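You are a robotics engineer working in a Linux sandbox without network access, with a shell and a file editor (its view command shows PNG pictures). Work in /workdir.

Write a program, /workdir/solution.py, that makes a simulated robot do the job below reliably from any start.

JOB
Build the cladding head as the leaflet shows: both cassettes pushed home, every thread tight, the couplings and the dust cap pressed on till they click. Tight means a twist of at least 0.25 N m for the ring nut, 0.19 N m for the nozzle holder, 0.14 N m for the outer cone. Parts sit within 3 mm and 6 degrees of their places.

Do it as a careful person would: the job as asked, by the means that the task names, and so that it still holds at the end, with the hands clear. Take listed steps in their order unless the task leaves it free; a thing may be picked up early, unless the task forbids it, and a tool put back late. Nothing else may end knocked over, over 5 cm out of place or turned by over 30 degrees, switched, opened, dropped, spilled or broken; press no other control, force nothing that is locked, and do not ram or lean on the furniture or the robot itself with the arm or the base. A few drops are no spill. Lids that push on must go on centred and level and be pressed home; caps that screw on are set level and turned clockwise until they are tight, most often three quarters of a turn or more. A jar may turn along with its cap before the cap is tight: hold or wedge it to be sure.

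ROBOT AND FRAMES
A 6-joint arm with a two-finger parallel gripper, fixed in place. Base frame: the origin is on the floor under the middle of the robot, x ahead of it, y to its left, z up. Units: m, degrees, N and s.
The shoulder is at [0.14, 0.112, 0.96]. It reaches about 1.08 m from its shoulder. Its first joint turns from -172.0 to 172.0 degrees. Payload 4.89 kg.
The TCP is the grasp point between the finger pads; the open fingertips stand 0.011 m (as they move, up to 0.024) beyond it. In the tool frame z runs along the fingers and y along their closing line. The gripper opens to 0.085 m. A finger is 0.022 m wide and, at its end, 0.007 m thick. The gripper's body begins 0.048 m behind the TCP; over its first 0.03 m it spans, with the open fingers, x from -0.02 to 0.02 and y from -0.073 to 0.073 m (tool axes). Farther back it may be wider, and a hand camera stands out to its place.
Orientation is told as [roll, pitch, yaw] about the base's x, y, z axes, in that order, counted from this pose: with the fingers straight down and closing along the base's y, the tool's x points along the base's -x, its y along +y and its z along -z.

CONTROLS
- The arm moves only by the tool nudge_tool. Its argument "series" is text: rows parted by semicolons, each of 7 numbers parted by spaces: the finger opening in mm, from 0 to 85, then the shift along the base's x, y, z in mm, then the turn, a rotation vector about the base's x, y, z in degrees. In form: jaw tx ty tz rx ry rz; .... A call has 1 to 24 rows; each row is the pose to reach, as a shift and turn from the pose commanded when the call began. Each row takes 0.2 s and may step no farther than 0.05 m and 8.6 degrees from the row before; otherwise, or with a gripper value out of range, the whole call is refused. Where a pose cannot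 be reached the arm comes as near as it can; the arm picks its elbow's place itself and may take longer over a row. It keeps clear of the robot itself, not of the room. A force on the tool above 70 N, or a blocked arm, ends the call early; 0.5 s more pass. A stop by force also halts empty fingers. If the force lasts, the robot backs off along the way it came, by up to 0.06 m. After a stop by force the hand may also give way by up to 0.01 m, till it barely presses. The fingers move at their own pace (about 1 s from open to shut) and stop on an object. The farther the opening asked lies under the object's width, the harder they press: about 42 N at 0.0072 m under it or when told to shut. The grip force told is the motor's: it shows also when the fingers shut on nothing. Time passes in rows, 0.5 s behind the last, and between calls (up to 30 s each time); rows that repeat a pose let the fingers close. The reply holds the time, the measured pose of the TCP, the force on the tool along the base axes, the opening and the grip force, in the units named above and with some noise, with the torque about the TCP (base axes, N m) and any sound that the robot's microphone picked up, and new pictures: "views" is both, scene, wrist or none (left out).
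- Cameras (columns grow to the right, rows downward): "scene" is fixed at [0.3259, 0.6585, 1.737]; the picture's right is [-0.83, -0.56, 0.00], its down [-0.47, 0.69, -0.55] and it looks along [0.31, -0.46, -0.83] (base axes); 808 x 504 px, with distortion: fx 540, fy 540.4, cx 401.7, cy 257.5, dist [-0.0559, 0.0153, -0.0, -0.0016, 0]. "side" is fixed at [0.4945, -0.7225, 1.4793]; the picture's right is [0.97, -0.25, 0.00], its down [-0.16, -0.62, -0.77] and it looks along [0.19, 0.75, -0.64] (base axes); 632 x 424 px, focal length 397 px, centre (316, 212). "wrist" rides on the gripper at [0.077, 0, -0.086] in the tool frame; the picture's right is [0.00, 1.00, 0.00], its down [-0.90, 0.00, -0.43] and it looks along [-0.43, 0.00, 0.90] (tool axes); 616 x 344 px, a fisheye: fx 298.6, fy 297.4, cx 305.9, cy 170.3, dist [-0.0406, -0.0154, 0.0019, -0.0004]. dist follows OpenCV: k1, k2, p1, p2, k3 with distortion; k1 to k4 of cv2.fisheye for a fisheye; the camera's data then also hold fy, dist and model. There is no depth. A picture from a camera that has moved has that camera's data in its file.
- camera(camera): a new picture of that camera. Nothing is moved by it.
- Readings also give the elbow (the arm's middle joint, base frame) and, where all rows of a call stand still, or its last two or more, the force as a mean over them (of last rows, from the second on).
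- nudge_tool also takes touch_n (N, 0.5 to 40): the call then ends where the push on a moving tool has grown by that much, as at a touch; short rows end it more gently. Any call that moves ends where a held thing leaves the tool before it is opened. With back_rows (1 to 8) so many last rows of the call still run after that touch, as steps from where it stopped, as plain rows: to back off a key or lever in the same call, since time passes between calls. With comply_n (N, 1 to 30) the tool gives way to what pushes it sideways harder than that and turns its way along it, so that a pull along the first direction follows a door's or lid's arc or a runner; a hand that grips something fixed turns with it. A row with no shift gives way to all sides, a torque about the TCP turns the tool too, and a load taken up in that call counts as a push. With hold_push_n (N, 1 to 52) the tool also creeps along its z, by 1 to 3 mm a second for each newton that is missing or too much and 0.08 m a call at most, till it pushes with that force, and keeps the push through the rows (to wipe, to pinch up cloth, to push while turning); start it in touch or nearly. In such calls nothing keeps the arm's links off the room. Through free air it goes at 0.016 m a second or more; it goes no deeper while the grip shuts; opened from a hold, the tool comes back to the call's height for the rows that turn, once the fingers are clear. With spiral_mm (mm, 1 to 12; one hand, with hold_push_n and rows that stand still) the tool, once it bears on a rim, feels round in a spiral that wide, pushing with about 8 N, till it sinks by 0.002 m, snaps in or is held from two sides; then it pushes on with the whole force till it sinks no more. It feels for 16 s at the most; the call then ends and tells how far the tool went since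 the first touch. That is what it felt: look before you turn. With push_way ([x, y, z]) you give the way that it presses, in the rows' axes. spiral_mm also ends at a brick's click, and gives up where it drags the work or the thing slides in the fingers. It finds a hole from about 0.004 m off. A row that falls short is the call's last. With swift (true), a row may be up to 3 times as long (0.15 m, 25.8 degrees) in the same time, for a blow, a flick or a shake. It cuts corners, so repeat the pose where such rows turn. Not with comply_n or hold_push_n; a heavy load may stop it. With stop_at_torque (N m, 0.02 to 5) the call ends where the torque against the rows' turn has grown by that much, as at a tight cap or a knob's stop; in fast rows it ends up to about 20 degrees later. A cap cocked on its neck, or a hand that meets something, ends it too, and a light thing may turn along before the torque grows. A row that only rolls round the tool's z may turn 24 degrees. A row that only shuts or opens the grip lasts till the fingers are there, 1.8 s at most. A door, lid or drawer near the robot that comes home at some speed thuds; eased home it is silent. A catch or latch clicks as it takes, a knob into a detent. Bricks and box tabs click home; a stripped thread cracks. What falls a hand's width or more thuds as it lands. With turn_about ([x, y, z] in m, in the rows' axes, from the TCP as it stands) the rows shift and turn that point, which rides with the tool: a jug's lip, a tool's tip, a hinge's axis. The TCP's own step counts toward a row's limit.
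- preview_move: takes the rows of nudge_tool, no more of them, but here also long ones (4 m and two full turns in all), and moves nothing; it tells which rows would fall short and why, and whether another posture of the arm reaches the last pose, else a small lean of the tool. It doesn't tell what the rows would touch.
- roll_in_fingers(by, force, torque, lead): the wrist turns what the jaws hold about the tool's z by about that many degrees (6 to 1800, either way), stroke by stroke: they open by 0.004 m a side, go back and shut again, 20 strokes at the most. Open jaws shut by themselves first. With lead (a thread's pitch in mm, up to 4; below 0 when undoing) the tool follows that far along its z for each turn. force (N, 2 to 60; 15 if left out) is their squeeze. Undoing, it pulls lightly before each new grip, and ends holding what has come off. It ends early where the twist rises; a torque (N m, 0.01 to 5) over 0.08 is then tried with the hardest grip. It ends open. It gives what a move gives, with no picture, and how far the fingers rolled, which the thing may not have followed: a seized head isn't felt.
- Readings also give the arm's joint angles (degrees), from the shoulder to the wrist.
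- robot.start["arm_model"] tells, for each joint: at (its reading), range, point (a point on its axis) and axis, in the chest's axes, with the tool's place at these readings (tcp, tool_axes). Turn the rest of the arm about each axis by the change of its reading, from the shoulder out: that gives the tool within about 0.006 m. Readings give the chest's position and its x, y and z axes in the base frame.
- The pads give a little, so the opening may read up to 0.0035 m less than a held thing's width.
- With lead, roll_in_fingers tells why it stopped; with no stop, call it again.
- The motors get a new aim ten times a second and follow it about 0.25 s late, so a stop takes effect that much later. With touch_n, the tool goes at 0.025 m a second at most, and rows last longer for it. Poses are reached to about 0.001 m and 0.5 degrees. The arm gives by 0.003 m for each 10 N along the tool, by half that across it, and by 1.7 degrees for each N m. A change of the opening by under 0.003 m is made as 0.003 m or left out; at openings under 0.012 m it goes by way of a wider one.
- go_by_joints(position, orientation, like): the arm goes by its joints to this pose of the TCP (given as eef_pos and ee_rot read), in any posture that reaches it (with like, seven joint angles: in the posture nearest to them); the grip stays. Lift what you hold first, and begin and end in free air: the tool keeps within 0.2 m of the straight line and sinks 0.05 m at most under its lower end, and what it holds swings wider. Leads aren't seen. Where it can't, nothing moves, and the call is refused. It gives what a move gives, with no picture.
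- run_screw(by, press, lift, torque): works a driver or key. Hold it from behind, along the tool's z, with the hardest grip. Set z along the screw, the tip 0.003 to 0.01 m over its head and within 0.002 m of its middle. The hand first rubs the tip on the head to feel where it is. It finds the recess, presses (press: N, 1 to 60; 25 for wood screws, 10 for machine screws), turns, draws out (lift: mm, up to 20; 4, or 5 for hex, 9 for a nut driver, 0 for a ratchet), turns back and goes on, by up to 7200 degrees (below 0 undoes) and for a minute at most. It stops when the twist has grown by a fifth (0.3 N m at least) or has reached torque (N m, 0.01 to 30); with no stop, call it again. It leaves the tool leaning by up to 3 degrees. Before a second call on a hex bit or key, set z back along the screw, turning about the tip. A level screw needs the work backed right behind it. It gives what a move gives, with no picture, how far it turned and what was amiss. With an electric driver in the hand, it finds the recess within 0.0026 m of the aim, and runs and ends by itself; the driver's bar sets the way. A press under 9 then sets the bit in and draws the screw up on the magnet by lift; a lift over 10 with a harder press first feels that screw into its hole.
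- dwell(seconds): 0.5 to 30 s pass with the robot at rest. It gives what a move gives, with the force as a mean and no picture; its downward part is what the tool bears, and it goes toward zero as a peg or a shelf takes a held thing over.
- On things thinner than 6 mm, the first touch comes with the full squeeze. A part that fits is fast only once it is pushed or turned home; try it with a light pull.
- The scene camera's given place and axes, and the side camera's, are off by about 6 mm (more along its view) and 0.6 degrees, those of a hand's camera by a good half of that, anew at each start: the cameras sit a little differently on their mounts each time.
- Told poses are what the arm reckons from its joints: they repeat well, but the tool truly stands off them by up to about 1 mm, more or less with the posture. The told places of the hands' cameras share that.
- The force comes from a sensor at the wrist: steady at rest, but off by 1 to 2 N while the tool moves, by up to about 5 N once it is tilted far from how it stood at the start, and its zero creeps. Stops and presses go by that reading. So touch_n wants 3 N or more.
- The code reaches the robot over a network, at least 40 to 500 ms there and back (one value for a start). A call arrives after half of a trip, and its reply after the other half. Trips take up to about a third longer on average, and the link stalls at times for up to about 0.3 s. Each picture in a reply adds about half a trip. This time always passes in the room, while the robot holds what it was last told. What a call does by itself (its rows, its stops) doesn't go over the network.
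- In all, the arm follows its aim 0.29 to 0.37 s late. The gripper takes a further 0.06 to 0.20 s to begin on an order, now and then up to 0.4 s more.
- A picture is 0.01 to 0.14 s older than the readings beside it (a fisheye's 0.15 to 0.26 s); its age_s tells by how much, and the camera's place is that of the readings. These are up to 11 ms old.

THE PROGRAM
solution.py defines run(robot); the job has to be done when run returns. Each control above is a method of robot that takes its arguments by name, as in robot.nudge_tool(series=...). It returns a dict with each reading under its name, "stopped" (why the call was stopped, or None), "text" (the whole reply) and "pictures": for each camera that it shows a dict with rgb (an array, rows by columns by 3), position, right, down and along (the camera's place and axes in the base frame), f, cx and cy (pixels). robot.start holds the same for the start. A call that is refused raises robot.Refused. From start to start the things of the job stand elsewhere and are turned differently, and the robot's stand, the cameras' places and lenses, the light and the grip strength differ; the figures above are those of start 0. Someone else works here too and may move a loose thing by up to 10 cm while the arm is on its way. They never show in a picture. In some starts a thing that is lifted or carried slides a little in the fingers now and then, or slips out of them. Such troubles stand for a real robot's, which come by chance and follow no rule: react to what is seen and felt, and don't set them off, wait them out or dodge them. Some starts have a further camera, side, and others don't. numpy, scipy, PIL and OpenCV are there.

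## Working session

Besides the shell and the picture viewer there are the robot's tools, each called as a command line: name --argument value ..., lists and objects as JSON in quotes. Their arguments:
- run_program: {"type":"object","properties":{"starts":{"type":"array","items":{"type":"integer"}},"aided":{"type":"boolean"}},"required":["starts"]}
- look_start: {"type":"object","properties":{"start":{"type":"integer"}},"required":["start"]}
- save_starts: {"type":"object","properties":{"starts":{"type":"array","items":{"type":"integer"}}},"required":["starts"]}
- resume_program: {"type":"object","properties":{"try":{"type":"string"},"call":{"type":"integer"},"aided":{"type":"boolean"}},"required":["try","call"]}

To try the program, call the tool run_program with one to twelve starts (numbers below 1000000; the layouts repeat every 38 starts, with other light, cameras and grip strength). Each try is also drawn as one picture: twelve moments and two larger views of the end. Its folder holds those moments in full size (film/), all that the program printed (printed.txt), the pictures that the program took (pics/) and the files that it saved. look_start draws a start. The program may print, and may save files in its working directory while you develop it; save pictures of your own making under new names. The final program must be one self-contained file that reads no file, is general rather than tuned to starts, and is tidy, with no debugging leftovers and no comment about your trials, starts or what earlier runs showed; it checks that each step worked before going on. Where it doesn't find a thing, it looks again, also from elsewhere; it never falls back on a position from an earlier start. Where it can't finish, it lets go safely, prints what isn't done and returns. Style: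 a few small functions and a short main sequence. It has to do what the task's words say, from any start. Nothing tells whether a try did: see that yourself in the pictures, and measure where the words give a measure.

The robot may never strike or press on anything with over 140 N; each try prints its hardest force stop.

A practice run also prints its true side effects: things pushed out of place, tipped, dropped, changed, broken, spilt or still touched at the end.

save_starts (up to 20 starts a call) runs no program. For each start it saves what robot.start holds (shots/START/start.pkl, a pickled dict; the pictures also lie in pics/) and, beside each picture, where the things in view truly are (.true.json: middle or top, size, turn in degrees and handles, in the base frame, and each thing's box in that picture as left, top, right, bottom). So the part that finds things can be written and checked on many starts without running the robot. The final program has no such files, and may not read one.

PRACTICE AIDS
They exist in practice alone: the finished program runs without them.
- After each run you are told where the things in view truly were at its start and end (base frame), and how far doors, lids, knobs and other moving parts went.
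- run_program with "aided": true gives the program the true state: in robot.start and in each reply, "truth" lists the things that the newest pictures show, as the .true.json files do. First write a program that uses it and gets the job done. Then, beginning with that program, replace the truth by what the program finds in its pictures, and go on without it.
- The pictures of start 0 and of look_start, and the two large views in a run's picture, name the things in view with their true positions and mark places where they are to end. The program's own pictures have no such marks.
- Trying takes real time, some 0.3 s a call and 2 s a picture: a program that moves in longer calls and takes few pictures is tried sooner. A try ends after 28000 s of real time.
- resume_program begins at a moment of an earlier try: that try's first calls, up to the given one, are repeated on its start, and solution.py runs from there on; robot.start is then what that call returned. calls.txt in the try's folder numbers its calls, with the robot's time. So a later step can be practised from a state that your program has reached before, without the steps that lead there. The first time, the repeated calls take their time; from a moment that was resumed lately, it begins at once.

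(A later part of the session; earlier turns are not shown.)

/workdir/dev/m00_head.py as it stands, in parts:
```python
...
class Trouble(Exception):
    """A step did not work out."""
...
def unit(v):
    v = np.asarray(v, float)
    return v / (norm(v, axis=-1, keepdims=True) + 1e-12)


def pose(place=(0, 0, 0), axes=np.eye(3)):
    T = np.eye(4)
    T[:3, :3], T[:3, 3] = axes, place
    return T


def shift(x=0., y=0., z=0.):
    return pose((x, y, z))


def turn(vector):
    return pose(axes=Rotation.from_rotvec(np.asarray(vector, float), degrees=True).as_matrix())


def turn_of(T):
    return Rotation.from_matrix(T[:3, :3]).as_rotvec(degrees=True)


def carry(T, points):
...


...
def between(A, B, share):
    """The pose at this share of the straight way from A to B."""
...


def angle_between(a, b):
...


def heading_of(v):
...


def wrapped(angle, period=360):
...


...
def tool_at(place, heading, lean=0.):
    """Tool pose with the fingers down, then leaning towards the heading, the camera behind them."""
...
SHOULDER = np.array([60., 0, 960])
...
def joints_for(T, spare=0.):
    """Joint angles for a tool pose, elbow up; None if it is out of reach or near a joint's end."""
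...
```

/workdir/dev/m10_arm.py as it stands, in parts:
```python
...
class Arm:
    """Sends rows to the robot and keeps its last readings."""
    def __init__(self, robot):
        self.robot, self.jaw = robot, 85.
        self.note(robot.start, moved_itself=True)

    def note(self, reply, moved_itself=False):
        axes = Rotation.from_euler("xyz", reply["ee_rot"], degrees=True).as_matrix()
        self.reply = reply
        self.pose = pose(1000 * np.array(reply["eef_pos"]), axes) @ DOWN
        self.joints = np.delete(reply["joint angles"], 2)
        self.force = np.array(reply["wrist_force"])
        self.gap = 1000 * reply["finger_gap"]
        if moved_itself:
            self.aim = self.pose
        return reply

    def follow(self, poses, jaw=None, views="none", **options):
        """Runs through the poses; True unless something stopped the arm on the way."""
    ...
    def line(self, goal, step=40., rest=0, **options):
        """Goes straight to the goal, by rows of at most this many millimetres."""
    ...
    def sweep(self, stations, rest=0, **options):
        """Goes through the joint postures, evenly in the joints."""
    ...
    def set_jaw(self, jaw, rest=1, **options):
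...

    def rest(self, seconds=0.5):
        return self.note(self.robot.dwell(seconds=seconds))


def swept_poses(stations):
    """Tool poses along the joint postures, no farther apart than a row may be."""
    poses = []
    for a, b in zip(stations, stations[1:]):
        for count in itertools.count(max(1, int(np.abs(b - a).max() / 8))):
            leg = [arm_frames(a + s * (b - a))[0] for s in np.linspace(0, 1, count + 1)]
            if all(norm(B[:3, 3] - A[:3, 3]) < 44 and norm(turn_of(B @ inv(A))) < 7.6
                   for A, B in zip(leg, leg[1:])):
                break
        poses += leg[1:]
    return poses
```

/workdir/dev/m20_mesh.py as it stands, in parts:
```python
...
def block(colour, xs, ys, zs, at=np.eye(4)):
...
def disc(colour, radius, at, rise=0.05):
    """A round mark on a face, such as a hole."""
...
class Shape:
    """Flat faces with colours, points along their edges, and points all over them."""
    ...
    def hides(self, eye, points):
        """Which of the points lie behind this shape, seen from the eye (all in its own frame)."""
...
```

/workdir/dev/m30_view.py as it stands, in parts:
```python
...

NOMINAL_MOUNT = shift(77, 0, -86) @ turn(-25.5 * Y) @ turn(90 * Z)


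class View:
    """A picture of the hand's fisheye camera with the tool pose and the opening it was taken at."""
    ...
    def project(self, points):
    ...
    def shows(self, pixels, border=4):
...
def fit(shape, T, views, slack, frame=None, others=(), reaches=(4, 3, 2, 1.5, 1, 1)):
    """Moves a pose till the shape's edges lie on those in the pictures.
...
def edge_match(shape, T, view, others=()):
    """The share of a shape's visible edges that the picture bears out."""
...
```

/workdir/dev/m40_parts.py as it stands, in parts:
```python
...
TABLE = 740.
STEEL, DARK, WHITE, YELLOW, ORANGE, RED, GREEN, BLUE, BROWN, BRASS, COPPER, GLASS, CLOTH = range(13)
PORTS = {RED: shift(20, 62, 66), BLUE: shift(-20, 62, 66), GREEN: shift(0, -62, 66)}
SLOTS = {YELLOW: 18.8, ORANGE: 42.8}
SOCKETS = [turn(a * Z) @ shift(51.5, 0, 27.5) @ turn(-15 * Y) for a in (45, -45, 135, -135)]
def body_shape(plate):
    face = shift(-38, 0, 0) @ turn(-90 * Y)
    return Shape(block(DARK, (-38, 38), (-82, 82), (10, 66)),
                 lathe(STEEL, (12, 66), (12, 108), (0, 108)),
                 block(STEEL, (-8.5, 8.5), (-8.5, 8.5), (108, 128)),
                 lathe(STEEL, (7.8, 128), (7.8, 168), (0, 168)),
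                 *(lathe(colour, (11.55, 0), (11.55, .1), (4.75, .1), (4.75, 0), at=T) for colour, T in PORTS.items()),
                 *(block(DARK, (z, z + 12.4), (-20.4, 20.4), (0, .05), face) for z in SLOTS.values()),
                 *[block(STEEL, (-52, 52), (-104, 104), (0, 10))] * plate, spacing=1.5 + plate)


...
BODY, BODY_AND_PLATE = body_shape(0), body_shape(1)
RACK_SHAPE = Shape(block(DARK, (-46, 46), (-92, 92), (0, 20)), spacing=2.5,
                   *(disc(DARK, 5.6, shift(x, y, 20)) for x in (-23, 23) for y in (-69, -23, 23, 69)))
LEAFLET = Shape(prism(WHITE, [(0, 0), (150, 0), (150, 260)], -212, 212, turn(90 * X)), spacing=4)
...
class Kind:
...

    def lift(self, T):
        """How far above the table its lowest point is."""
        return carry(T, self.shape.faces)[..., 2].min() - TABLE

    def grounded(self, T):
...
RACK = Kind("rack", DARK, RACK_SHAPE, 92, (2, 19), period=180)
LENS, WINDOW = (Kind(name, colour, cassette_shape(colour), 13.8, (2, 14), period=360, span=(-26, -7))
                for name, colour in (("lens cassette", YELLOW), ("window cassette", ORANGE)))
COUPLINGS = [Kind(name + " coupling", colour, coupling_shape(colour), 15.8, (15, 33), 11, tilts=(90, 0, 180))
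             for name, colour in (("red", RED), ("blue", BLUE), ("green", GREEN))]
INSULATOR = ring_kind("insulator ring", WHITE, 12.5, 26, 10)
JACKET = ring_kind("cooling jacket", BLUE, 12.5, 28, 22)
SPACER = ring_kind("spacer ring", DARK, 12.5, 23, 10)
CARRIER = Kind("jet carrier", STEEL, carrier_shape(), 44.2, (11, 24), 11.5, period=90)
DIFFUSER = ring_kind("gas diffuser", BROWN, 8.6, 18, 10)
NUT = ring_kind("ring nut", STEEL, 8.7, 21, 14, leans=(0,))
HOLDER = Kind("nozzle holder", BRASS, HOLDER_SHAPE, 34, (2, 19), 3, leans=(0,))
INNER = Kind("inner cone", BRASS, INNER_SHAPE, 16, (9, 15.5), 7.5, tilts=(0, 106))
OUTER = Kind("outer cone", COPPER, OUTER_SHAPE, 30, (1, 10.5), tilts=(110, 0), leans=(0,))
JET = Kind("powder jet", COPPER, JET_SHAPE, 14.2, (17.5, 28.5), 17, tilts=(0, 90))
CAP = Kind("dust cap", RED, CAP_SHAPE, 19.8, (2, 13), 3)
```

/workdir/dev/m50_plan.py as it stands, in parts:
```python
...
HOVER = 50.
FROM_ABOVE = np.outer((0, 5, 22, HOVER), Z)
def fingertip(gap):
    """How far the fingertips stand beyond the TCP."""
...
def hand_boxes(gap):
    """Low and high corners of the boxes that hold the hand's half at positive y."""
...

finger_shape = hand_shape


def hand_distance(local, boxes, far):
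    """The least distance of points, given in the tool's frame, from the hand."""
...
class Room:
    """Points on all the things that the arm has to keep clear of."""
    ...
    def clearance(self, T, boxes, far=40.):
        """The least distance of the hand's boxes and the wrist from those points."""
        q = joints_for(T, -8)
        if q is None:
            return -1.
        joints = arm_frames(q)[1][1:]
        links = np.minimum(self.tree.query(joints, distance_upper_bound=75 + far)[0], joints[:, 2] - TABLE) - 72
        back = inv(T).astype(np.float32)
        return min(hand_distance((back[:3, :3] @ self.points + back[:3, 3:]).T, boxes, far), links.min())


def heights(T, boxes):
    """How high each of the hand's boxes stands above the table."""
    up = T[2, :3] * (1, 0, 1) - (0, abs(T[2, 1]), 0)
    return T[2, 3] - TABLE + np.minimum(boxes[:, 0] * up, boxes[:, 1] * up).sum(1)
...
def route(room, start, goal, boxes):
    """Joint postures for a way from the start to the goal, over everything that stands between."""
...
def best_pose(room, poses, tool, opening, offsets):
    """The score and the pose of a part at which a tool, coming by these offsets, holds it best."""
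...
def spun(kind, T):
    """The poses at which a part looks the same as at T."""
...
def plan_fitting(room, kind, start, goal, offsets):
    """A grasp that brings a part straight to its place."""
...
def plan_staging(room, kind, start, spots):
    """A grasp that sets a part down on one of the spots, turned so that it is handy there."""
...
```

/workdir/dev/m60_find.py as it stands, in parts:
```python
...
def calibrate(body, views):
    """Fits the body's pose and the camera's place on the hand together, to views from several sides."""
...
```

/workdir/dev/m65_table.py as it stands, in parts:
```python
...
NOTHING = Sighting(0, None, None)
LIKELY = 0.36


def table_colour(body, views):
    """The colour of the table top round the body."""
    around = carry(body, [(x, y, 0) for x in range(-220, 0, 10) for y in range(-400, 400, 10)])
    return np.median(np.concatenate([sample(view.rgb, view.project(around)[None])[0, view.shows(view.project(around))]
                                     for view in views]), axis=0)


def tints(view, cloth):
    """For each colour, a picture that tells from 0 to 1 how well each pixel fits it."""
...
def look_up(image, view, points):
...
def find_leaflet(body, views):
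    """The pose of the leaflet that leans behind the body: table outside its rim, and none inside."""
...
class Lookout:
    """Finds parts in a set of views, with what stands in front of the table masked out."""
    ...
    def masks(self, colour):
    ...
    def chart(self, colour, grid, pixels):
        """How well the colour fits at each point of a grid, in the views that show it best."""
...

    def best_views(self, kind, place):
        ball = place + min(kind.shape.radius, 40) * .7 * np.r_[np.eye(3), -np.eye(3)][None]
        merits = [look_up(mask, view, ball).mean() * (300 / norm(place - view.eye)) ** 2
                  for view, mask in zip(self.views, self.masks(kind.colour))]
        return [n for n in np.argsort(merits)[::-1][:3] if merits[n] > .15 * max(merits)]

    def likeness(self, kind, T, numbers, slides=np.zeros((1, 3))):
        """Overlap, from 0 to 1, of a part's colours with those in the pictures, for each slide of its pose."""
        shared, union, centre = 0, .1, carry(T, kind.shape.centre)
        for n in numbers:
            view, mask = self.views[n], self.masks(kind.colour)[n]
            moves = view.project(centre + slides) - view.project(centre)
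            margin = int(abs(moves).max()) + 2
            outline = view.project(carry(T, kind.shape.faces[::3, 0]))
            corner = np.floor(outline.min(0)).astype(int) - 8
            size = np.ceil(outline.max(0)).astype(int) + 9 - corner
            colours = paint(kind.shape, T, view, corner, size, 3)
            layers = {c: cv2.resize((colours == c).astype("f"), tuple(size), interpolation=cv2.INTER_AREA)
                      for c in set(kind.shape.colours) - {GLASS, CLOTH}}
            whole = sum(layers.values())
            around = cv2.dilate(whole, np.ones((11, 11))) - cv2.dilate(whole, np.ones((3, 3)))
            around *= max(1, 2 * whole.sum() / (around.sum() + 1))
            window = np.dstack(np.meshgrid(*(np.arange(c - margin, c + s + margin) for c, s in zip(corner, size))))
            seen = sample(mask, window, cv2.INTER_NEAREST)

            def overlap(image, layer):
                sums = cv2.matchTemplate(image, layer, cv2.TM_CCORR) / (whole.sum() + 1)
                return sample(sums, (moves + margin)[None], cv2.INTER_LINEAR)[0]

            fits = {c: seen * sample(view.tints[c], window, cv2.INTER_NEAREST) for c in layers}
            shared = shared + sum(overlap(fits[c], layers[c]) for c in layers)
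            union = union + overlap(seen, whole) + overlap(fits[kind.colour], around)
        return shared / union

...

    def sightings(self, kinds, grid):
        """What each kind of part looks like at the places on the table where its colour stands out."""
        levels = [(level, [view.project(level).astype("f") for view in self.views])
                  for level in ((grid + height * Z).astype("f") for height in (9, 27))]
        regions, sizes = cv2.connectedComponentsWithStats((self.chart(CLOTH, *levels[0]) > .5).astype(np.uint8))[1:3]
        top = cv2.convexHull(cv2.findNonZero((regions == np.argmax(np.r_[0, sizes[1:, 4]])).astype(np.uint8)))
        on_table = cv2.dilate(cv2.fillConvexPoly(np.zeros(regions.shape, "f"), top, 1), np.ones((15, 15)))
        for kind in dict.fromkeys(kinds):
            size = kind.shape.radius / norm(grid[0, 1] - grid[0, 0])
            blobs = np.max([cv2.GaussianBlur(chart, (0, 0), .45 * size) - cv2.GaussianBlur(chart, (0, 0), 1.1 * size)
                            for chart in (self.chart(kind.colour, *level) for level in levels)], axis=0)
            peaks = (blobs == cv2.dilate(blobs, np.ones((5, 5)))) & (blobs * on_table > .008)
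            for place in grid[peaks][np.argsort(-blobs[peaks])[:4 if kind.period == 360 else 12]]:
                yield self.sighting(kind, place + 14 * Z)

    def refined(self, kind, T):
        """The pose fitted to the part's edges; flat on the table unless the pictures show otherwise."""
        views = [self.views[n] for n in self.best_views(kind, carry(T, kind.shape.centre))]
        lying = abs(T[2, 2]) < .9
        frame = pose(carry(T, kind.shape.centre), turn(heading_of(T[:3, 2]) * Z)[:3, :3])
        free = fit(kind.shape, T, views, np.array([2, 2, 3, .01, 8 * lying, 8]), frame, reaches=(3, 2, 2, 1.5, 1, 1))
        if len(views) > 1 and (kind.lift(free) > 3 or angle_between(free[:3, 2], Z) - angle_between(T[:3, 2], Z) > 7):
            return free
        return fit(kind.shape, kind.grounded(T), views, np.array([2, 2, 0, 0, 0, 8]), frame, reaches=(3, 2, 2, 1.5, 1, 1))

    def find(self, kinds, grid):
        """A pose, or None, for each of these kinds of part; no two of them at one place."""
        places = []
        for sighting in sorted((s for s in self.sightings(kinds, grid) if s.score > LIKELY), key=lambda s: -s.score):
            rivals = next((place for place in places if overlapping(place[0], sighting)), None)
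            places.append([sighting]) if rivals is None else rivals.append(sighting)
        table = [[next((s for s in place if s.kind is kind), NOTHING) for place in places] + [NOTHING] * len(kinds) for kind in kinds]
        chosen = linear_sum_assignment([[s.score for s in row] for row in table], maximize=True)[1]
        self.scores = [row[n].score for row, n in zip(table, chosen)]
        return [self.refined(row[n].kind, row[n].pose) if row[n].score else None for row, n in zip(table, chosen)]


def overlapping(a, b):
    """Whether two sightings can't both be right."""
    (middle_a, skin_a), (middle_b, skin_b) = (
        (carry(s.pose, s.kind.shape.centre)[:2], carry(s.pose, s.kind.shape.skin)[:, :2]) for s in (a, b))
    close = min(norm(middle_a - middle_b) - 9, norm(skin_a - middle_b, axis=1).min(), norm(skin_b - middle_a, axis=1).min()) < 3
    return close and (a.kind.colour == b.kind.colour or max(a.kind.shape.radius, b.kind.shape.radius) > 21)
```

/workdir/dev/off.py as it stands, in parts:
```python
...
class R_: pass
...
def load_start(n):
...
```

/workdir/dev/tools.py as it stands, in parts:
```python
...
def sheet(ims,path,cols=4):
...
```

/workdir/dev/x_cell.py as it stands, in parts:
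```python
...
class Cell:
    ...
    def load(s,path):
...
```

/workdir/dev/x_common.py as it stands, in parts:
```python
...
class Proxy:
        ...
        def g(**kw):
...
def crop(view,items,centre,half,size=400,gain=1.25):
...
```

```bash
cd /workdir/dev; python3 - <<'E'
s=open('m10_arm.py').read()
s=s.replace("self.robot, self.jaw = robot, 85.","self.robot, self.jaw, self.clicked = robot, 85., False")
s=s.replace('''        self.gap = 1000 * reply["finger_gap"]
''','''        self.gap = 1000 * reply["finger_gap"]
        self.clicked |= any(sound in reply.get("text", "") for sound in ("snap", "click"))
''')
a=s.index("    def rest(self"); b=s.index("def swept_poses")
s=s[:a]+'''    def feel_for_hole(self, way, force):
        return self.follow([self.aim] * 4, hold_push_n=force, spiral_mm=3.5, push_way=list(way))

    def roll(self, **options):
        return self.note(self.robot.roll_in_fingers(**options), moved_itself=True)

    def holds(self):
        """Whether something keeps the fingers from closing as far as they were told."""
        return self.gap > self.jaw + 2


'''+s[b:]
open('m10_arm.py','w').write(s)

s=open('m50_plan.py').read()
s=s.replace("finger_shape = hand_shape\n\n\n","")
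s=s.replace('''        return min(hand_distance((back[:3, :3] @ self.points + back[:3, 3:]).T, boxes, far), links.min())
''','''        return min(hand_distance((back[:3, :3] @ self.points + back[:3, 3:]).T, boxes, far), links.min())

    def in_sight(self, eye, place):
        """Whether nothing stands between an eye and a place."""
        return self.tree.query(np.linspace(place + 22 * unit(eye - place), eye, 30))[0].min() > 6
''')
open('m50_plan.py','w').write(s)

s=open('m65_table.py').read()
s=s.replace('''    def sightings(self, kinds, grid):
        """What each kind of part looks like at the places on the table where its colour stands out."""
        levels = [(level, [view.project(level).astype("f") for view in self.views])
                  for level in ((grid + height * Z).astype("f") for height in (9, 27))]
        regions, sizes = cv2.connectedComponentsWithStats((self.chart(CLOTH, *levels[0]) > .5).astype(np.uint8))[1:3]
        top = cv2.convexHull(cv2.findNonZero((regions == np.argmax(np.r_[0, sizes[1:, 4]])).astype(np.uint8)))
        on_table = cv2.dilate(cv2.fillConvexPoly(np.zeros(regions.shape, "f"), top, 1), np.ones((15, 15)))
''','''    def level(self, grid):
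        return grid.astype("f"), [view.project(grid).astype("f") for view in self.views]

    def table_top(self, grid):
        """1 for the points of a grid that lie on the table, else 0."""
        cloth = self.chart(CLOTH, *self.level(grid)) > .5
        regions, sizes = cv2.connectedComponentsWithStats(cloth.astype(np.uint8))[1:3]
        rim = cv2.convexHull(cv2.findNonZero((regions == np.argmax(np.r_[0, sizes[1:, 4]])).astype(np.uint8)))
        return cv2.fillConvexPoly(np.zeros(cloth.shape, np.uint8), rim, 1)

    def sightings(self, kinds, grid):
        """What each kind of part looks like at the places on the table where its colour stands out."""
        levels = [self.level(grid + height * Z) for height in (9, 27)]
        on_table = cv2.dilate(self.table_top(grid), np.ones((15, 15)))
''')
s=s.replace("size = kind.shape.radius / norm(grid[0, 1] - grid[0, 0])","size = kind.shape.radius / GRID_STEP")
s=s.replace("LIKELY = 0.36\n","GRID_STEP = 2.5\n")
s=s.replace("def find(self, kinds, grid):","def find(self, kinds, grid, least):").replace("s.score > LIKELY","s.score > least")
s=s.replace("        self.scores = [row[n].score for row, n in zip(table, chosen)]\n","")
s=s.replace('''def table_colour(''','''def table_grid(T, depth, width):
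    """Points on the table, so far to each side of a pose."""
    x, y = np.meshgrid(np.arange(-depth, depth, GRID_STEP), np.arange(-width, width, GRID_STEP))
    return carry(T, np.dstack([x, y, 0 * x])) * (1, 1, 0) + TABLE * Z


def table_colour(''')
s=s.replace('''        views = [self.views[n] for n in self.best_views(kind, carry(T, kind.shape.centre))]
''','''        views = [self.views[n] for n in self.best_views(kind, kind.middle(T))] or self.views
''').replace("carry(T, kind.shape.centre)","kind.middle(T)").replace("carry(s.pose, s.kind.shape.centre)","s.kind.middle(s.pose)")
open('m65_table.py','w').write(s)

s=open('m40_parts.py').read()
s=s.replace('''    def lift(self, T):''','''    def middle(self, T):
        return carry(T, self.shape.centre)

    def lift(self, T):''')
s=s.replace('''RACK_SHAPE = Shape(block(DARK, (-46, 46), (-92, 92), (0, 20)), spacing=2.5,
                   *(disc(DARK, 5.6, shift(x, y, 20)) for x in (-23, 23) for y in (-69, -23, 23, 69)))''','''RACK_HOLES = [(x, y, 20) for x in (-23, 23) for y in (-69, -23, 23, 69)]
RACK_SHAPE = Shape(block(DARK, (-46, 46), (-92, 92), (0, 20)), *(disc(DARK, 5.6, pose(p)) for p in RACK_HOLES), spacing=2.5)''')
s=s.replace("SLOTS = {YELLOW: 18.8, ORANGE: 42.8}","SLOTS = {YELLOW: 18.55, ORANGE: 42.55}").replace("(z, z + 12.4)","(z + .25, z + 12.65)")
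open('m40_parts.py','w').write(s)
E
cat > m70_cell.py <<'E'


# ---------------------------------------------------------------- the cell

class Part:
    """A part, where it is, and how it goes onto the body.

    Its seat is its pose on the body when it has been put on. It comes there against its way, a
    direction in the body's axes, and is clear of everything at its entry distance along that way.
    """

    def __init__(self, kind, seat=None, entry=0., fasten=None, way=Z, slack=2.):
        self.kind, self.seat, self.entry, self.fasten, self.way, self.slack = kind, seat, entry, fasten, way, slack
        self.pose = self.last_seen = self.outlook = None
        self.fitted = False

    def thing(self):
        return self.kind.shape, self.pose

    def lose(self, near=None):
        self.last_seen, self.pose = self.kind.middle(self.pose) if near is None else near, None


class Cell:
    """The arm, and what it knows of the things round it."""

    def __init__(self, robot, parts):
        self.arm, self.parts, self.rack = Arm(robot), parts, Part(RACK)
        self.mount, self.body, self.leaflet, self.cloth, self.spots = NOMINAL_MOUNT, None, None, None, None
        self.part = self.grasp = self.held = None

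    def loose(self):
        return [part for part in self.parts if not part.fitted and part is not self.part]

    def room(self, *without, fitted=()):
        """The room without some parts, and with others as if they were on the body already."""
        things = [(BODY_AND_PLATE, self.body), (LEAFLET, self.leaflet)]
        things += [(part.kind.shape, self.body @ part.seat) if part in fitted and not part.fitted else part.thing()
                   for part in (self.rack, *self.parts) if part not in (self.part, *without)]
        return Room(np.vstack([carry(T, shape.skin) for shape, T in things if T is not None]))

    def go(self, T, jaw=None, **options):
        """Takes the hand, and what it holds, to a pose by a free way."""
        boxes = hand_boxes(max(jaw or 0, self.arm.gap))
        if self.part:
            skin = carry(self.held, self.part.kind.shape.skin)
            boxes = np.r_[boxes, [[skin.min(0) * (1, 0, 1), (skin[:, 0].max(), abs(skin[:, 1]).max(), skin[:, 2].max())]]]
        if not self.arm.sweep(route(self.room(), self.arm.aim, T, boxes), jaw=jaw, **options):
            raise Trouble("the arm was stopped on its way")

    def view(self):
        view = View(self.arm.reply["pictures"]["wrist"], self.arm.pose, self.arm.gap, self.mount)
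        view.tints = None if self.cloth is None else tints(view, self.cloth)
        return view

    def look_from(self, T, jaw=None):
        self.go(T, jaw, rest=3, views="wrist")
        return self.view()

    def gaze(self, place, heading, distance):
        """A view of a place from about this heading and distance."""
        room, boxes, outward, choices = self.room(), hand_boxes(85), heading_of(place - SHOULDER), []
        headings = [heading + a for a in (0, 30, -30, 60, -60, 100, -100, 140, -140)] + [outward]
        for far, lean, towards in itertools.product(distance + np.array([0, 60, 130]), (0, 15, 30), headings):
            T = tool_at(place, towards, lean) @ pose(-carry(NOMINAL_MOUNT, far * Z))
            choices.append(((far - distance) / 2 + 1.5 * lean + abs(wrapped(towards - heading)) / 2, T))
        free = [T for _, T in sorted(choices, key=lambda choice: choice[0])
                if joints_for(T, 3) is not None and heights(T, boxes).min() > 70 and room.clearance(T, boxes) > 25]
        if not free:
            raise Trouble("no place to look from")
        return self.look_from(next((T for T in free if room.in_sight((T @ self.mount)[:3, 3], place + 25 * Z)), free[0]), 85)

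    def lookout(self, views, known=(), subject=None):
        """Masks the fixed things and known parts; with a subject, only those that hide some of it."""
        screens = [(BODY, self.body), (LEAFLET, self.leaflet), *(p.thing() for p in self.parts if p.fitted or p in known)]
        if subject is not None:
            screens = [(shape, T) for shape, T in screens
                       if any(shape.hides(carry(inv(T), view.eye), carry(inv(T), subject)).any() for view in views)]
        return Lookout(views, screens, [(BODY_AND_PLATE, self.body)] + [self.rack.thing()] * (self.rack.pose is not None))

    # finding things

    def find_body(self):
        """Looks round from high up till the body shows."""
        for far, azimuth in itertools.product((520, 400), (0, -45, 45, -90, 90)):
            T = tool_at(SHOULDER + far * turn(azimuth * Z)[:3, 0] + 230 * Z, azimuth, 12)
            self.arm.sweep([joints_for(self.arm.aim, -8), joints_for(T)], jaw=85, rest=3, views="wrist")
            self.body = find_body(self.view())
            if self.body is not None:
                self.leaflet = self.body @ shift(50)
                return
        raise Trouble("the body was not found")

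    def tour(self, twist):
        """Views of the whole table, and of the body from all sides."""
        stops = [(-110, -400), (-110, -135), (-110, 135), (-110, 400), (130, 400), (130, -400)]
        views = [self.gaze(carry(self.body, (x, y, 0)), heading_of(self.body[:3, 0]) + twist, 375) for x, y in stops]
        top = max(carry(part.pose, part.kind.shape.skin)[:, 2].max() - TABLE if part.fitted else 168 for part in self.parts)
        poses = [self.body @ turn((heading + twist / 3) * Z) @ tool_at((-20, 0, top + 47), 0) for heading in range(-130, 131, 65)]
        return views + [self.look_from(T) for T in poses if joints_for(T) is not None]

    def survey(self):
        """Finds the body, the camera's place on the hand, the leaflet, the rack and the parts."""
        self.find_body()
        views = self.tour(0)
        seen = [T for T in map(find_body, views[-5:]) if T is not None] or [self.body]
        self.body, self.mount = calibrate(pose(np.mean(seen, 0)[:3, 3], between(seen[0], seen[-1], .5)[:3, :3]), views)
        if np.median([edge_match(BODY, self.body, view, [view.hand]) for view in views[-5:]]) < .5:
            raise Trouble("the body doesn't look as it should")
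        self.cloth = table_colour(self.body, views)
        for view in views:
            view.tints = tints(view, self.cloth)
        self.leaflet = find_leaflet(self.body, views)
        grid, lookout = table_grid(self.body, 340, 660), self.lookout(views)
        self.spots = grid[::10, ::10][cv2.erode(lookout.table_top(grid), np.ones((49, 49)))[::10, ::10] > 0, :2]
        self.rack.pose, = lookout.find([RACK], grid, .4)
        self.find_missing(views, grid, .4)

    def note_gone(self, views):
        """Forgets the loose parts that these views show not to be where they were."""
        lookout = self.lookout(views)
        for part in self.loose():
            middle = None if part.pose is None else part.kind.middle(part.pose)
            if middle is not None and any(norm(view.eye - middle) < 400 for view in views):
                room = self.room(part)
                numbers = [n for n, view in enumerate(views) if norm(view.eye - middle) < 400 and room.in_sight(view.eye, middle)
                           and lookout.visible(part.kind, middle, n) > .9]
                if numbers and lookout.likeness(part.kind, part.pose, numbers, JIGGLES).max() < .2:
                    part.lose()

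    def find_missing(self, views, grid, least):
        missing = [part for part in self.loose() if part.pose is None]
        lookout = self.lookout(views, [part for part in self.loose() if part not in missing])
        found = lookout.find([part.kind for part in missing], grid, least) if missing else []
        for part, T in zip(missing, found):
            part.pose = self.in_rack(T) if part.kind is JET and T is not None else T

    def in_rack(self, T):
        """An upright jet that is seen over the rack stands in its nearest hole."""
        if self.rack.pose is not None and T[2, 2] > .9:
            hole = min(carry(self.rack.pose, RACK_HOLES), key=lambda p: norm((p - T[:3, 3])[:2]))
            if norm((hole - T[:3, 3])[:2]) < 20:
                return pose(hole - 15.5 * Z)
        return T

    def search(self, wanted):
        """Looks for missing parts where they were last; for the wanted one also all over the table."""
        for part in self.loose():
            if part.pose is None and part.last_seen is not None:
                place, part.last_seen = part.last_seen * (1, 1, 0) + TABLE * Z, None
                views = [self.gaze(place, heading_of(place - SHOULDER) + twist, 300) for twist in (-70, 0, 70)]
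                self.note_gone(views)
                self.find_missing(views, table_grid(pose(place), 240, 240), .45)
        for twist, least in ((40, .45), (-40, .35)):
            if wanted.pose is None:
                views = self.tour(twist)
                self.note_gone(views)
                self.find_missing(views, table_grid(self.body, 400, 700), least)
        if wanted.pose is None:
            raise Trouble(f"the {wanted.kind.name} was not found")

    def confirm(self, part, T, view):
        """The pose of a part, fitted to a close view; None if it is not lying about as at T."""
        kind, lying = part.kind, abs(T[2, 2]) < .9
        lookout = self.lookout([view], subject=carry(T, kind.shape.skin[::9]))
        slack, frame, fits = np.array([3, 3, 0, 0, 0, 5 * bool(kind.period or lying)]), pose(kind.middle(T)), []
        for guess in [T] + [frame @ turn(180 * Z) @ inv(frame) @ T] * int(lying):
            seen = fit(kind.shape, guess, [view], slack, others=[view.hand], reaches=WIDE_REACHES)
            fits.append((edge_match(kind.shape, seen, view, [view.hand]), lookout.likeness(kind, seen, [0])[0], seen))
        match, likeness, seen = fits[-1] if sum(fits[-1][:2]) > sum(fits[0][:2]) + .08 else fits[0]
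        return seen if match > .35 and likeness > .3 and match + likeness > .9 else None

    def free_spots(self, part):
        """Two places where a part can be set down out of the way and within easy reach."""
        local = carry(inv(self.body), np.c_[self.spots, 0 * self.spots[:, 0]])
        room = self.room(part, fitted=[p for p in self.parts if p.kind in (LENS, WINDOW, CARRIER)]), self.room(part)
        free = np.min([r.tree.query(np.c_[self.spots, 0 * local[:, 0] + TABLE + 15])[0] for r in room], axis=0)
        if not all(p.fitted for p in self.parts if p.kind in (LENS, WINDOW)):
            free = np.minimum(free, np.hypot(local[:, 1], (local[:, 0] + 130).clip(max=0)) - 40)
        merit = free.clip(max=90 + part.kind.shape.radius) - abs(norm(self.spots - SHOULDER[:2], axis=1) - 620) / 8 - abs(local[:, 1]) / 30
        merit[free < part.kind.shape.radius + 20] = -np.inf
        first = self.spots[np.argmax(merit)]
        return [first, self.spots[np.argmax(merit - 100 * (norm(self.spots - first, axis=1) < 120))]]
E
python3 - <<'E'
s=open('m65_table.py').read()
a=s.index("    def best_views"); b=s.index("    def likeness")
s=s[:a]+'''    def visible(self, kind, place, number):
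        """The share of a part at this place that one of the views would show."""
        ball = place + min(kind.shape.radius, 40) * .7 * np.r_[np.eye(3), -np.eye(3)][None]
        return look_up(self.masks(kind.colour)[number], self.views[number], ball).mean()

    def best_views(self, kind, place):
        merits = [self.visible(kind, place, n) / norm(place - view.eye) ** 2 for n, view in enumerate(self.views)]
        return [n for n in np.argsort(merits)[::-1][:3] if merits[n] > .15 * max(merits)]

'''+s[b:]
s=s.replace("GRID_STEP = 2.5\n","GRID_STEP = 2.5\nJIGGLES = np.array(list(itertools.product((-3, 0, 3), (-3, 0, 3), (0,))))\n")
open('m65_table.py','w').write(s)
s=open('m30_view.py').read()
s=s.replace("@ turn(90 * Z)\n","@ turn(90 * Z)\nWIDE_REACHES = (8, 6, 4, 3, 2, 1.5, 1, 1)\n",1)
open('m30_view.py','w').write(s)
E
cat > m80_job.py <<'E'


# ---------------------------------------------------------------- picking up and setting down

class Changed(Trouble):
    """Things were not where the plan had them; they have been noted, and a new plan is due."""


def take(cell, part, grasp):
    """Looks at a part once more, grips it and lifts it."""
    arm, kind, hold = cell.arm, part.kind, grasp.hold
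    hover, middle = shift(z=HOVER) @ grasp.start @ hold.tool, kind.middle(grasp.start)
    if cell.room(part).in_sight((hover @ cell.mount)[:3, 3], middle):
        view = cell.look_from(hover, grasp.opening)
    else:
        view = cell.gaze(middle, heading_of(middle - SHOULDER), 190)
    seen = cell.confirm(part, grasp.start, view)
    if seen is None:
        part.lose()
        raise Changed(f"the {kind.name} is not where it was")
    part.pose = seen
    cell.note_gone([view])
    if any(other.last_seen is not None and other.pose is None for other in cell.loose()):
        raise Changed("a neighbour has been moved")
    if norm(kind.middle(seen) - middle) > 3 or norm(turn_of(seen @ inv(grasp.start))) > 6:
        raise Changed(f"the {kind.name} lies differently")
    T = seen @ hold.tool
    if view.tool is not arm.pose or norm(arm.aim[:3, 3] - hover[:3, 3]) > 5:
        cell.go(shift(z=HOVER) @ T, grasp.opening)
    arm.line(shift(z=20) @ T, step=15, rest=2)
    arm.line(T, step=4, rest=2, touch_n=6)
    if arm.pose[2, 3] - T[2, 3] < 2.5:
        arm.set_jaw(hold.width - (5 if kind is CAP else 8), rest=2)
    if not arm.holds() or abs(arm.gap - hold.width) > 2.5:
        arm.set_jaw(grasp.opening, rest=2)
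        arm.line(shift(z=HOVER) @ T, step=12)
        part.lose()
        raise Trouble(f"the {kind.name} was missed")
    cell.part, cell.grasp, cell.held = part, grasp._replace(start=seen), inv(arm.pose) @ seen
    cell.held[1, 3] -= carry(cell.held, hold.middle)[1]
    if not (arm.line(shift(z=8) @ T, step=4) and arm.line(shift(z=HOVER) @ T, step=15) and arm.holds()):
        raise Trouble(f"the {kind.name} did not come along")


def look_in_hand(cell, T):
    """Takes the held part to a pose and corrects its place in the hand if it has slipped."""
    view, shape = cell.look_from(T @ inv(cell.held)), cell.part.kind.shape
    if not cell.arm.holds():
        raise Trouble(f"the {cell.part.kind.name} slipped out")
    assumed, frame = view.tool @ cell.held, view.tool @ pose(carry(cell.held, cell.grasp.hold.middle))
    seen = fit(shape, assumed, [view], np.array([2, .3, 2, .5, 4, .5]), frame, [view.hand], WIDE_REACHES)
    change = inv(frame) @ seen @ inv(assumed) @ frame
    if norm(change[:3, 3]) > 1.8 or norm(turn_of(change)) > 4:
        cell.held = inv(view.tool) @ seen


def let_go(cell, opening, way):
    """Opens the fingers, draws the hand back by a vector and gives a view from there."""
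    cell.part.pose, cell.part = cell.arm.pose @ cell.held, None
    cell.arm.set_jaw(opening, rest=2)
    cell.arm.line(pose(way) @ cell.arm.aim, step=12, rest=3, views="wrist")
    return cell.view()


def set_down(cell, goal):
    """Lowers the held part onto the table and notes how it comes to rest."""
    arm, part, kind = cell.arm, cell.part, cell.part.kind
    look_in_hand(cell, shift(z=HOVER) @ goal)
    arm.line(shift(z=8) @ goal @ inv(cell.held), step=15, rest=2)
    arm.line(shift(z=-4) @ goal @ inv(cell.held), step=2, touch_n=3.5)
    view = let_go(cell, cell.grasp.hold.width + 7, HOVER * Z)
    if goal[2, 2] > .85:
        upright = turn(np.cross(part.pose[:3, 2], Z) * 180 / np.pi) @ part.pose
        part.pose = kind.grounded(pose(part.pose[:3, 3], upright[:3, :3]))
        part.pose = kind.grounded(pose(part.pose[:3, 3], turn(heading_of(part.pose[:3, 0]) * Z)[:3, :3]))
    seen = cell.confirm(part, kind.grounded(part.pose), view)
    part.lose() if seen is None else setattr(part, "pose", seen)


def recover(cell):
    """Leaves the hand empty and clear: puts back what it holds, or notes where that was lost."""
    arm, part = cell.arm, cell.part
    if part and arm.holds():
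        try:
            return set_down(cell, cell.grasp.start)
        except Trouble:
            if arm.holds():
                raise
    if cell.part:
        part.lose(arm.pose[:3, 3])
        cell.part = None


# ---------------------------------------------------------------- planning

GOOD = -1.2


def fitting_grasp(cell, part, *without, fitted=()):
    room, seat = cell.room(part, *without, fitted=fitted), cell.body @ part.seat
    offsets = np.outer((0, 5, part.entry / 2 + 5, part.entry + 12), cell.body[:3, :3] @ part.way)
    if part.kind.period == 360:
        swept = np.vstack([carry(pose(offset) @ seat, part.kind.shape.skin) for offset in offsets[2:]])
        if any(cKDTree(swept).query(carry(other.pose, other.kind.shape.skin))[0].min() < 4 for other in cell.loose()
               if other not in (part, *without, *fitted) and other.pose is not None):
            return None
    return plan_fitting(room, part.kind, part.pose, seat, offsets)


def staging_grasp(cell, part, *without, fitted=()):
    grasps = plan_staging(cell.room(part, *without, fitted=fitted), part.kind, part.pose, cell.free_spots(part))
    return max(filter(None, grasps), key=score_of, default=None)


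def score_of(grasp):
    return -np.inf if grasp is None else grasp.score


def due_to_be_shut_in(cell, part):
    """Whether a part will be hard to get at once those before it are on the body."""
    if part.outlook is None or part.outlook[0] is not part.pose:
        before = cell.parts[:cell.parts.index(part)]
        easy = any(score_of(plan(cell, part, fitted=before)) > GOOD for plan in (fitting_grasp, staging_grasp))
        part.outlook = part.pose, not easy
    return part.outlook[1]


def next_move(cell, part, moves):
    """The part to take next and its grasp: this part to its seat, or some part to a free spot."""
    if part.kind is CARRIER or part.kind is INSULATOR:
        for other in cell.loose():
            if other is not part and other.pose is not None and moves.count(other) < 1 and due_to_be_shut_in(cell, other):
                grasp, before = staging_grasp(cell, other), cell.parts[:cell.parts.index(part) + 1]
                if grasp and grasp.score > max(-6 if part.kind is CARRIER else GOOD, score_of(staging_grasp(cell, other, fitted=before))) + .2:
                    return other, grasp, False
    direct = fitting_grasp(cell, part)
    if score_of(direct) > GOOD or (direct and part in moves):
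        return part, direct, True
    staged = staging_grasp(cell, part) if moves.count(part) < 3 else None
    spot_free = fitting_grasp(cell, part, *cell.loose())
    if max(score_of(spot_free), score_of(staging_grasp(cell, part, *cell.loose())) - 1) > max(score_of(direct), score_of(staged) - 1, -9) + .7 and len(moves) < 6:
        entry = carry(cell.body, part.seat[:3, 3] + part.entry * part.way)
        near = sorted((other for other in cell.loose() if other is not part and other.pose is not None and other not in moves),
                      key=lambda other: min(norm(other.kind.middle(other.pose) - p) for p in (part.kind.middle(part.pose), entry)))
        options = [(max(score_of(fitting_grasp(cell, part, other)), score_of(staging_grasp(cell, part, other)) - 1, -9)
                    + min(grasp.score, 0) / 2 - n / 20, other, grasp)
                   for n, (other, grasp) in enumerate((other, staging_grasp(cell, other)) for other in near[:5]) if grasp]
        gain, other, grasp = max(options, key=lambda option: option[0], default=(-np.inf, None, None))
        if other and (gain > max(score_of(direct), score_of(staged) - 1) + .5):
            return other, grasp, False
    if score_of(staged) - 1 > score_of(direct):
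        return part, staged, False
    if direct:
        return part, direct, True
    raise Trouble(f"no way to get hold of the {part.kind.name}")


# ---------------------------------------------------------------- putting parts on

def way_of(cell, part):
    return cell.body[:3, :3] @ part.way


def left_to_go(cell, goal):
    return ((cell.arm.pose @ cell.held)[:3, 3] - goal[:3, 3]) @ way_of(cell, cell.part)


def insert(cell, goal):
    """Brings the held part to its goal, feeling for the opening where it catches."""
    arm, part = cell.arm, cell.part
    way = way_of(cell, part)
    for _ in range(3):
        look_in_hand(cell, pose((part.entry + 12) * way) @ goal)
        arm.line(pose(part.entry * way) @ goal @ inv(cell.held), step=6, rest=2)
        for _ in range(3):
            arm.line(pose(-(left_to_go(cell, goal) + 2.5) * way) @ arm.aim, step=4, touch_n=4)
            if arm.holds() and left_to_go(cell, goal) > part.slack:
                arm.feel_for_hole(-way, 9)
            if not arm.holds():
                raise Trouble(f"the {part.kind.name} slipped out")
            if left_to_go(cell, goal) < part.slack:
                return
        arm.line(pose((part.entry + 12 - left_to_go(cell, goal)) * way) @ arm.aim, step=6)
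    raise Trouble(f"the {part.kind.name} doesn't go on")


def push(arm, way, force):
    """Pushes on in short steps till something clicks or the force has grown by so much, then eases off."""
    start, before = arm.aim, arm.force
    for _ in range(int(force / 2)):
        if arm.clicked or (before - arm.force) @ way > force:
            break
        arm.line(pose(1.5 * way) @ arm.aim, rest=1)
    arm.line(pose(way * ((arm.pose[:3, 3] - start[:3, 3]) @ way)) @ start, rest=1)


def release(cell, goal):
    """Lets go of a part on the body and looks whether it sits at its goal."""
    part, way = cell.part, way_of(cell, cell.part)
    view = let_go(cell, cell.grasp.hold.width + 7, (max(part.entry, 25) + 12) * way)
    part.pose, part.fitted = goal, True
    return offset_seen(cell, part, view)


def offset_seen(cell, part, view):
    """How far along its way a part on the body is from its pose; None if it is missing."""
    others = [view.hand, (BODY, cell.body), *(p.thing() for p in cell.parts if p.fitted and p is not part)]
    way, shape = way_of(cell, part), part.kind.shape
    frame = pose(part.kind.middle(part.pose), Rotation.align_vectors([way], [Z])[0].as_matrix())
    seen = fit(shape, part.pose, [view], np.array([.4, .4, 3, .5, .5, .5]), frame, others, WIDE_REACHES[1:])
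    return (seen[:3, 3] - part.pose[:3, 3]) @ way


def just_rest(cell, goal):
    release(cell, goal)


def push_home(cell, goal):
    cell.arm.clicked = False
    push(cell.arm, -way_of(cell, cell.part), 14)
    release(cell, goal)


def press_with_fingertips(cell, part, home):
    """Presses a part on the body down with shut fingers till it clicks."""
    arm, top, room = cell.arm, part.kind.shape.skin[:, 2].max(), cell.room(part)
    tools = [tool_at((0, 0, top), 0, lean) @ shift(z=-fingertip(0)) for lean in (0, 10, 20)]
    score, T = max(((score - n / 3, place @ tool) for n, tool in enumerate(tools)
                    for score, place in [best_pose(room, spun(part.kind, home), tool, 0, FROM_ABOVE)] if score is not None),
                   key=lambda choice: choice[0], default=(0, None))
    if T is None:
        raise Trouble(f"no room to press the {part.kind.name}")
    cell.go(shift(z=30) @ T, jaw=0, rest=2)
    for force in (30, 42):
        arm.line(shift(z=12) @ T, rest=2)
        arm.line(shift(z=-3) @ T, step=2, touch_n=4)
        push(arm, -Z, force)
        if arm.clicked:
            break
    height = arm.pose[2, 3] - T[2, 3]
    arm.line(shift(z=40) @ T, step=15)
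    if not arm.clicked and abs(height) > 1.5:
        raise Trouble(f"the {part.kind.name} doesn't click")
    part.pose = home


def click_coupling(cell, goal):
    part = cell.part
    release(cell, goal)
    cell.arm.clicked = False
    press_with_fingertips(cell, part, shift(z=-4.5) @ goal)


def click_cap(cell, goal):
    part = cell.part
    push(cell.arm, -Z, 14)
    release(cell, goal)
    if not cell.arm.clicked:
        press_with_fingertips(cell, part, goal)


def screw(depth, torque):
    """A way to fasten: screws the held part down by about this depth, till it takes the torque."""
    def fasten(cell, goal):
        arm, part, width = cell.arm, cell.part, cell.grasp.hold.width
        rolled, stops = 0., 0
        while stops < 2:
            reply = arm.roll(by=720, force=15, torque=1.45 * torque, lead=LEAD)
            rolled += reply["fingers rolled"]
            stops = stops + 1 if reply["stopped"] and (stops == 0 or reply["fingers rolled"] < 60) else int(bool(reply["stopped"]))
            place = shift(z=-min(depth, LEAD * rolled / 360)) @ goal
            arm.line(place @ inv(cell.held), jaw=width + 14, rest=3)
            if rolled > 360 * (depth / LEAD + 6):
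                raise Trouble(f"the {part.kind.name} doesn't get tight")
        release(cell, shift(z=-depth) @ goal)
    return fasten


LEAD = 1.5


def leaflet_steps():
    """The parts in the order in which they go on."""
    def on_post(kind, height, fasten=just_rest, top=168, **more):
        return Part(kind, shift(z=height), top + 4 - height, fasten, **more)

    carrier = shift(z=107.4)
    return [*(Part(kind, shift(-38, 0, SLOTS[kind.colour]), 64, push_home, -X) for kind in (LENS, WINDOW)),
            *(Part(kind, PORTS[kind.colour] @ shift(z=-9.5), 14, click_coupling, slack=3) for kind in COUPLINGS),
            on_post(INSULATOR, 66), on_post(JACKET, 76), on_post(SPACER, 98), on_post(CARRIER, 107.4), on_post(DIFFUSER, 131.7),
            on_post(NUT, 150.3, screw(8.6, .25)), on_post(HOLDER, 162.4, screw(5, .19), slack=1.5),
            on_post(INNER, 177.8, top=186), on_post(OUTER, 181.9, screw(4.5, .14), top=216),
            *(Part(JET, carrier @ socket @ shift(z=-15), 19, just_rest, socket[:3, 2]) for socket in SOCKETS),
            on_post(CAP, 207.2, click_cap, top=216, slack=4)]


def install(cell, part):
    """Gets one part onto the body, moving it or others aside first where that is needed."""
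    moves, failures = [], 0
    for _ in range(24):
        cell.search(part)
        taken, grasp, to_seat = next_move(cell, part, moves)
        try:
            take(cell, taken, grasp)
            if to_seat:
                cell.arm.clicked = False
                insert(cell, grasp.goal)
                return part.fasten(cell, grasp.goal)
            set_down(cell, grasp.goal)
            moves.append(taken)
        except Trouble as trouble:
            failures += not isinstance(trouble, Changed)
            if part.fitted or failures > 5:
                raise
            recover(cell)
    raise Trouble(f"the {part.kind.name} could not be taken")


def build(cell):
    cell.survey()
    jets = [part for part in cell.parts if part.kind is JET]
    for jet, T in zip(jets, sorted((jet.pose for jet in jets), key=lambda T: T is None or T[2, 2] < .9)):
        jet.pose = T
    for part in cell.parts:
        install(cell, part)


def withdraw(cell):
    recover(cell)
    if cell.body is not None:
        cell.go(cell.body @ tool_at((-200, 0, 330), 0), jaw=85, rest=2)


def run(robot):
    cell = Cell(robot, leaflet_steps())
    try:
        build(cell)
        print("The cladding head is built.")
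    except (Trouble, robot.Refused) as trouble:
        print(f"Stopped: {trouble}. Not done: {', '.join(part.kind.name for part in cell.parts if not part.fitted)}.")
    withdraw(cell)
E
sed -i 's/m\[0-6\]/m[0-9]/' off.py
cat > sim.py <<'E'
exec(open('/workdir/dev/off.py').read())
cv2.setNumThreads(1)
def offline_cell(body,leaf,rp,P):
    r=R_(); r.start=pickle.load(open('/workdir/shots/0/start.pkl','rb')); c=Cell(r,leaflet_steps()); c.body,c.leaflet,c.rack.pose=body,leaf,rp
    for p,T in zip(c.parts,P): p.pose=c.in_rack(T) if p.kind is JET else T
    c.spots=carry(body,[(x,y,0) for x in range(-230,330,25) for y in range(-560,560,25)])[:,:2]
    jets=[p for p in c.parts if p.kind is JET]
    for jet,T in zip(jets,sorted((j.pose for j in jets),key=lambda T:T[2,2]<.9)): jet.pose=T
    return c
def lean(T): return '%.0f%s'%(angle_between(T[:3,2],-Z),'u' if T[2,0]>0 else 'd')
def simulate(c):
    out=[]
    for part in c.parts:
        moves=[]
        for _ in range(8):
            try: p,g,seat=next_move(c,part,moves)
            except Trouble as e: out.append('FAIL '+str(e)); break
            out.append(('' if seat else 'STAGE ')+p.kind.name.split()[0 if p.kind not in (JET,CARRIER,NUT) else 1][:6]+' %.1f'%g.score+(' %s/%s'%(lean(g.start@g.hold.tool),lean(g.goal@g.hold.tool)) if g.score<0 or not seat else ''))
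            if seat: part.pose=g.goal; break
            p.pose=p.kind.grounded(pose(g.goal[:3,3],turn(heading_of(g.goal[:3,0])*Z)[:3,:3])) if g.goal[2,2]>.85 else g.goal; moves.append(p)
        part.fitted=True; part.pose=c.body@part.seat@(shift(z=-4.5) if part.kind in COUPLINGS+[HOLDER,OUTER] else shift(z=-8.6*(part.kind is NUT)))
    return out
if __name__=='__main__':
    for n in map(int,sys.argv[1:]):
        t=time.time(); out=simulate(offline_cell(*pickle.load(open(f'/tmp/found{n}.pkl','rb')))); print(n,'%.0fs'%(time.time()-t),' | '.join(out),flush=True)
E
export OMP_NUM_THREADS=1; python3 sim.py 1 4 6 14 & python3 sim.py 15 22 23 30; wait
```

```text
15 8s lens 0.8 | window 0.9 | red -0.0 40d/50u | blue 0.1 | green 0.1 | insula 0.1 | coolin 0.6 | spacer 0.5 | carrie 0.9 | gas 0.8 | nut 1.2 | nozzle 1.2 | STAGE inner 0.6 0u/0d | inner -2.8 61u/45d | STAGE outer 1.0 45d/53u | outer 1.0 | jet 1.2 | jet 1.1 | jet 1.0 | jet 1.1 | dust 1.1
22 11s lens 0.6 | window 0.9 | red -0.1 55u/35d | blue -0.9 25u/65d | green 0.1 | insula 0.0 | coolin 0.5 | spacer 0.8 | carrie 0.2 | gas 0.8 | STAGE nut 0.7 25u/25u | nut 1.2 | nozzle 1.2 | inner 0.5 | STAGE outer 1.0 45d/53u | outer 1.0 | jet 0.9 | jet 1.1 | jet 1.0 | jet -0.3 50d/35u | dust 1.1
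1 22s STAGE lens 1.1 0d/0u | STAGE lens 1.1 0d/0d | STAGE lens 1.2 0d/0d | STAGE nozzle 1.2 0d/0d | STAGE jet 1.2 0d/0d | STAGE jet 1.2 0d/0d | FAIL no way to get hold of the lens cassette | window 0.9 | red -0.3 30d/60u | blue 0.1 | green 0.1 | insula 0.1 | coolin 0.6 | spacer 0.9 | STAGE outer -5.0 10u/10u | carrie 1.2 | gas 0.8 | nut 1.2 | nozzle 1.2 | inner 0.5 | STAGE outer 0.8 50u/48d | outer 1.0 | jet 1.2 | jet 1.2 | jet 1.1 | jet 1.1 | dust 1.1
23 16s STAGE lens 1.1 0d/0u | lens 0.8 | window 0.9 | STAGE red 0.6 0d/0u | red 0.1 | blue 0.1 | green -0.0 35d/55u | insula 0.0 | STAGE coolin 1.1 10d/10d | coolin 0.6 | spacer 0.9 | carrie 1.2 | gas 0.9 | nut -0.2 0u/0d | nozzle 1.2 | inner 0.5 | STAGE outer 1.0 45d/53u | outer 1.0 | jet 1.2 | jet 1.2 | jet 1.0 | jet 1.1 | dust 1.1
4 13s STAGE lens 0.3 20d/20d | lens 0.8 | window 0.9 | red -0.4 30d/60u | blue 0.1 | green -0.1 40d/50u | insula 0.1 | coolin -0.6 35u/35u | spacer 0.9 | carrie 1.0 | gas 0.6 | nut 1.2 | nozzle 1.2 | inner 0.5 | STAGE outer 1.0 45d/53u | outer 1.0 | jet 1.2 | jet 0.9 | jet 1.0 | jet 1.1 | dust 1.1
30 11s lens -1.2 10d/10d | window 0.7 | red -0.1 40d/50u | STAGE blue -0.3 25d/25d | blue 0.1 | STAGE green 0.1 25u/25u | green 0.1 | insula 0.1 | coolin 0.5 | spacer 0.9 | carrie 0.8 | gas 0.9 | nut 1.2 | nozzle 1.2 | inner 0.5 | STAGE outer 1.1 45d/53u | outer 1.0 | jet 1.2 | jet 1.2 | jet 1.1 | STAGE jet -0.2 20d/20d | jet -0.3 50d/35u | dust 1.1
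6 12s STAGE lens 0.3 20d/20d | lens 0.8 | window 0.9 | FAIL no way to get hold of the red coupling | blue -0.0 45d/45u | green 0.1 | insula 0.1 | coolin 0.6 | spacer 0.9 | carrie 1.2 | gas 0.8 | nut 1.2 | nozzle 1.2 | inner 0.5 | STAGE outer 1.0 50d/48u | outer 1.0 | jet 1.2 | jet 1.2 | jet 1.0 | jet 1.0 | dust 1.1
14 10s lens 0.8 | window 0.9 | red -0.2 45d/45u | STAGE blue 0.6 0u/0d | blue 0.0 | green 0.1 | insula -0.7 35u/35u | coolin 0.6 | spacer 0.8 | carrie 1.0 | gas 0.9 | nut 1.2 | nozzle 1.2 | inner 0.5 | STAGE outer 1.2 50d/48u | outer 1.0 | jet 1.2 | jet 1.2 | jet 1.0 | jet 1.1 | dust 1.1
```

```bash
cd /workdir/dev; cat > /tmp/t9.py <<'E'
__name__='x'
exec(open('/workdir/dev/sim.py').read())
def show(c,p):
    T=inv(c.body)@p.pose; print(p.kind.name,p.kind.middle(T),'axis heading %.0f tilt %.0f'%(heading_of(T[:3,2]),angle_between(T[:3,2],Z)))
ims=[]
for n,i in ((1,13),(6,2),(15,12)):
    c=offline_cell(*pickle.load(open(f'/tmp/found{n}.pkl','rb'))); p=c.parts[i]; show(c,p)
    for lab,wo in (('all',()),('alone',c.loose())):
        G=list(plan_staging(c.room(p,*wo),p.kind,p.pose,c.free_spots(p))); print('  ',lab,[g and '%.1f %s w%.0f'%(g.score,lean(g.start@g.hold.tool),g.hold.width) for g in G], score_of(fitting_grasp(c,p,*wo)))
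    body,V=load_start(n); m=p.kind.middle(p.pose); W=sorted([v for v in V if v.shows(v.project(m),30)],key=lambda v:norm(v.eye-m))
    ims+=[crop(v,[p.thing()],m,70,300,1.3) for v in W[:4]]
sheet(ims,'/workdir/v/a.png',4)
E
python3 /tmp/t9.py
```

```text
outer cone [-90.68  11.93  11.56] axis heading 11 tilt 110
   all [None, None, None, '-4.8 15u w30'] -inf
   alone [None, None, None, '-4.8 15u w30'] -inf
red coupling [-65.82 -61.46   7.99] axis heading 134 tilt 90
   all [None] -inf
   alone [None] -inf
inner cone [-208.65 -397.54    6.97] axis heading -169 tilt 106
   all ['0.6 0u w36'] -inf
   alone ['0.6 0u w36'] -inf
```

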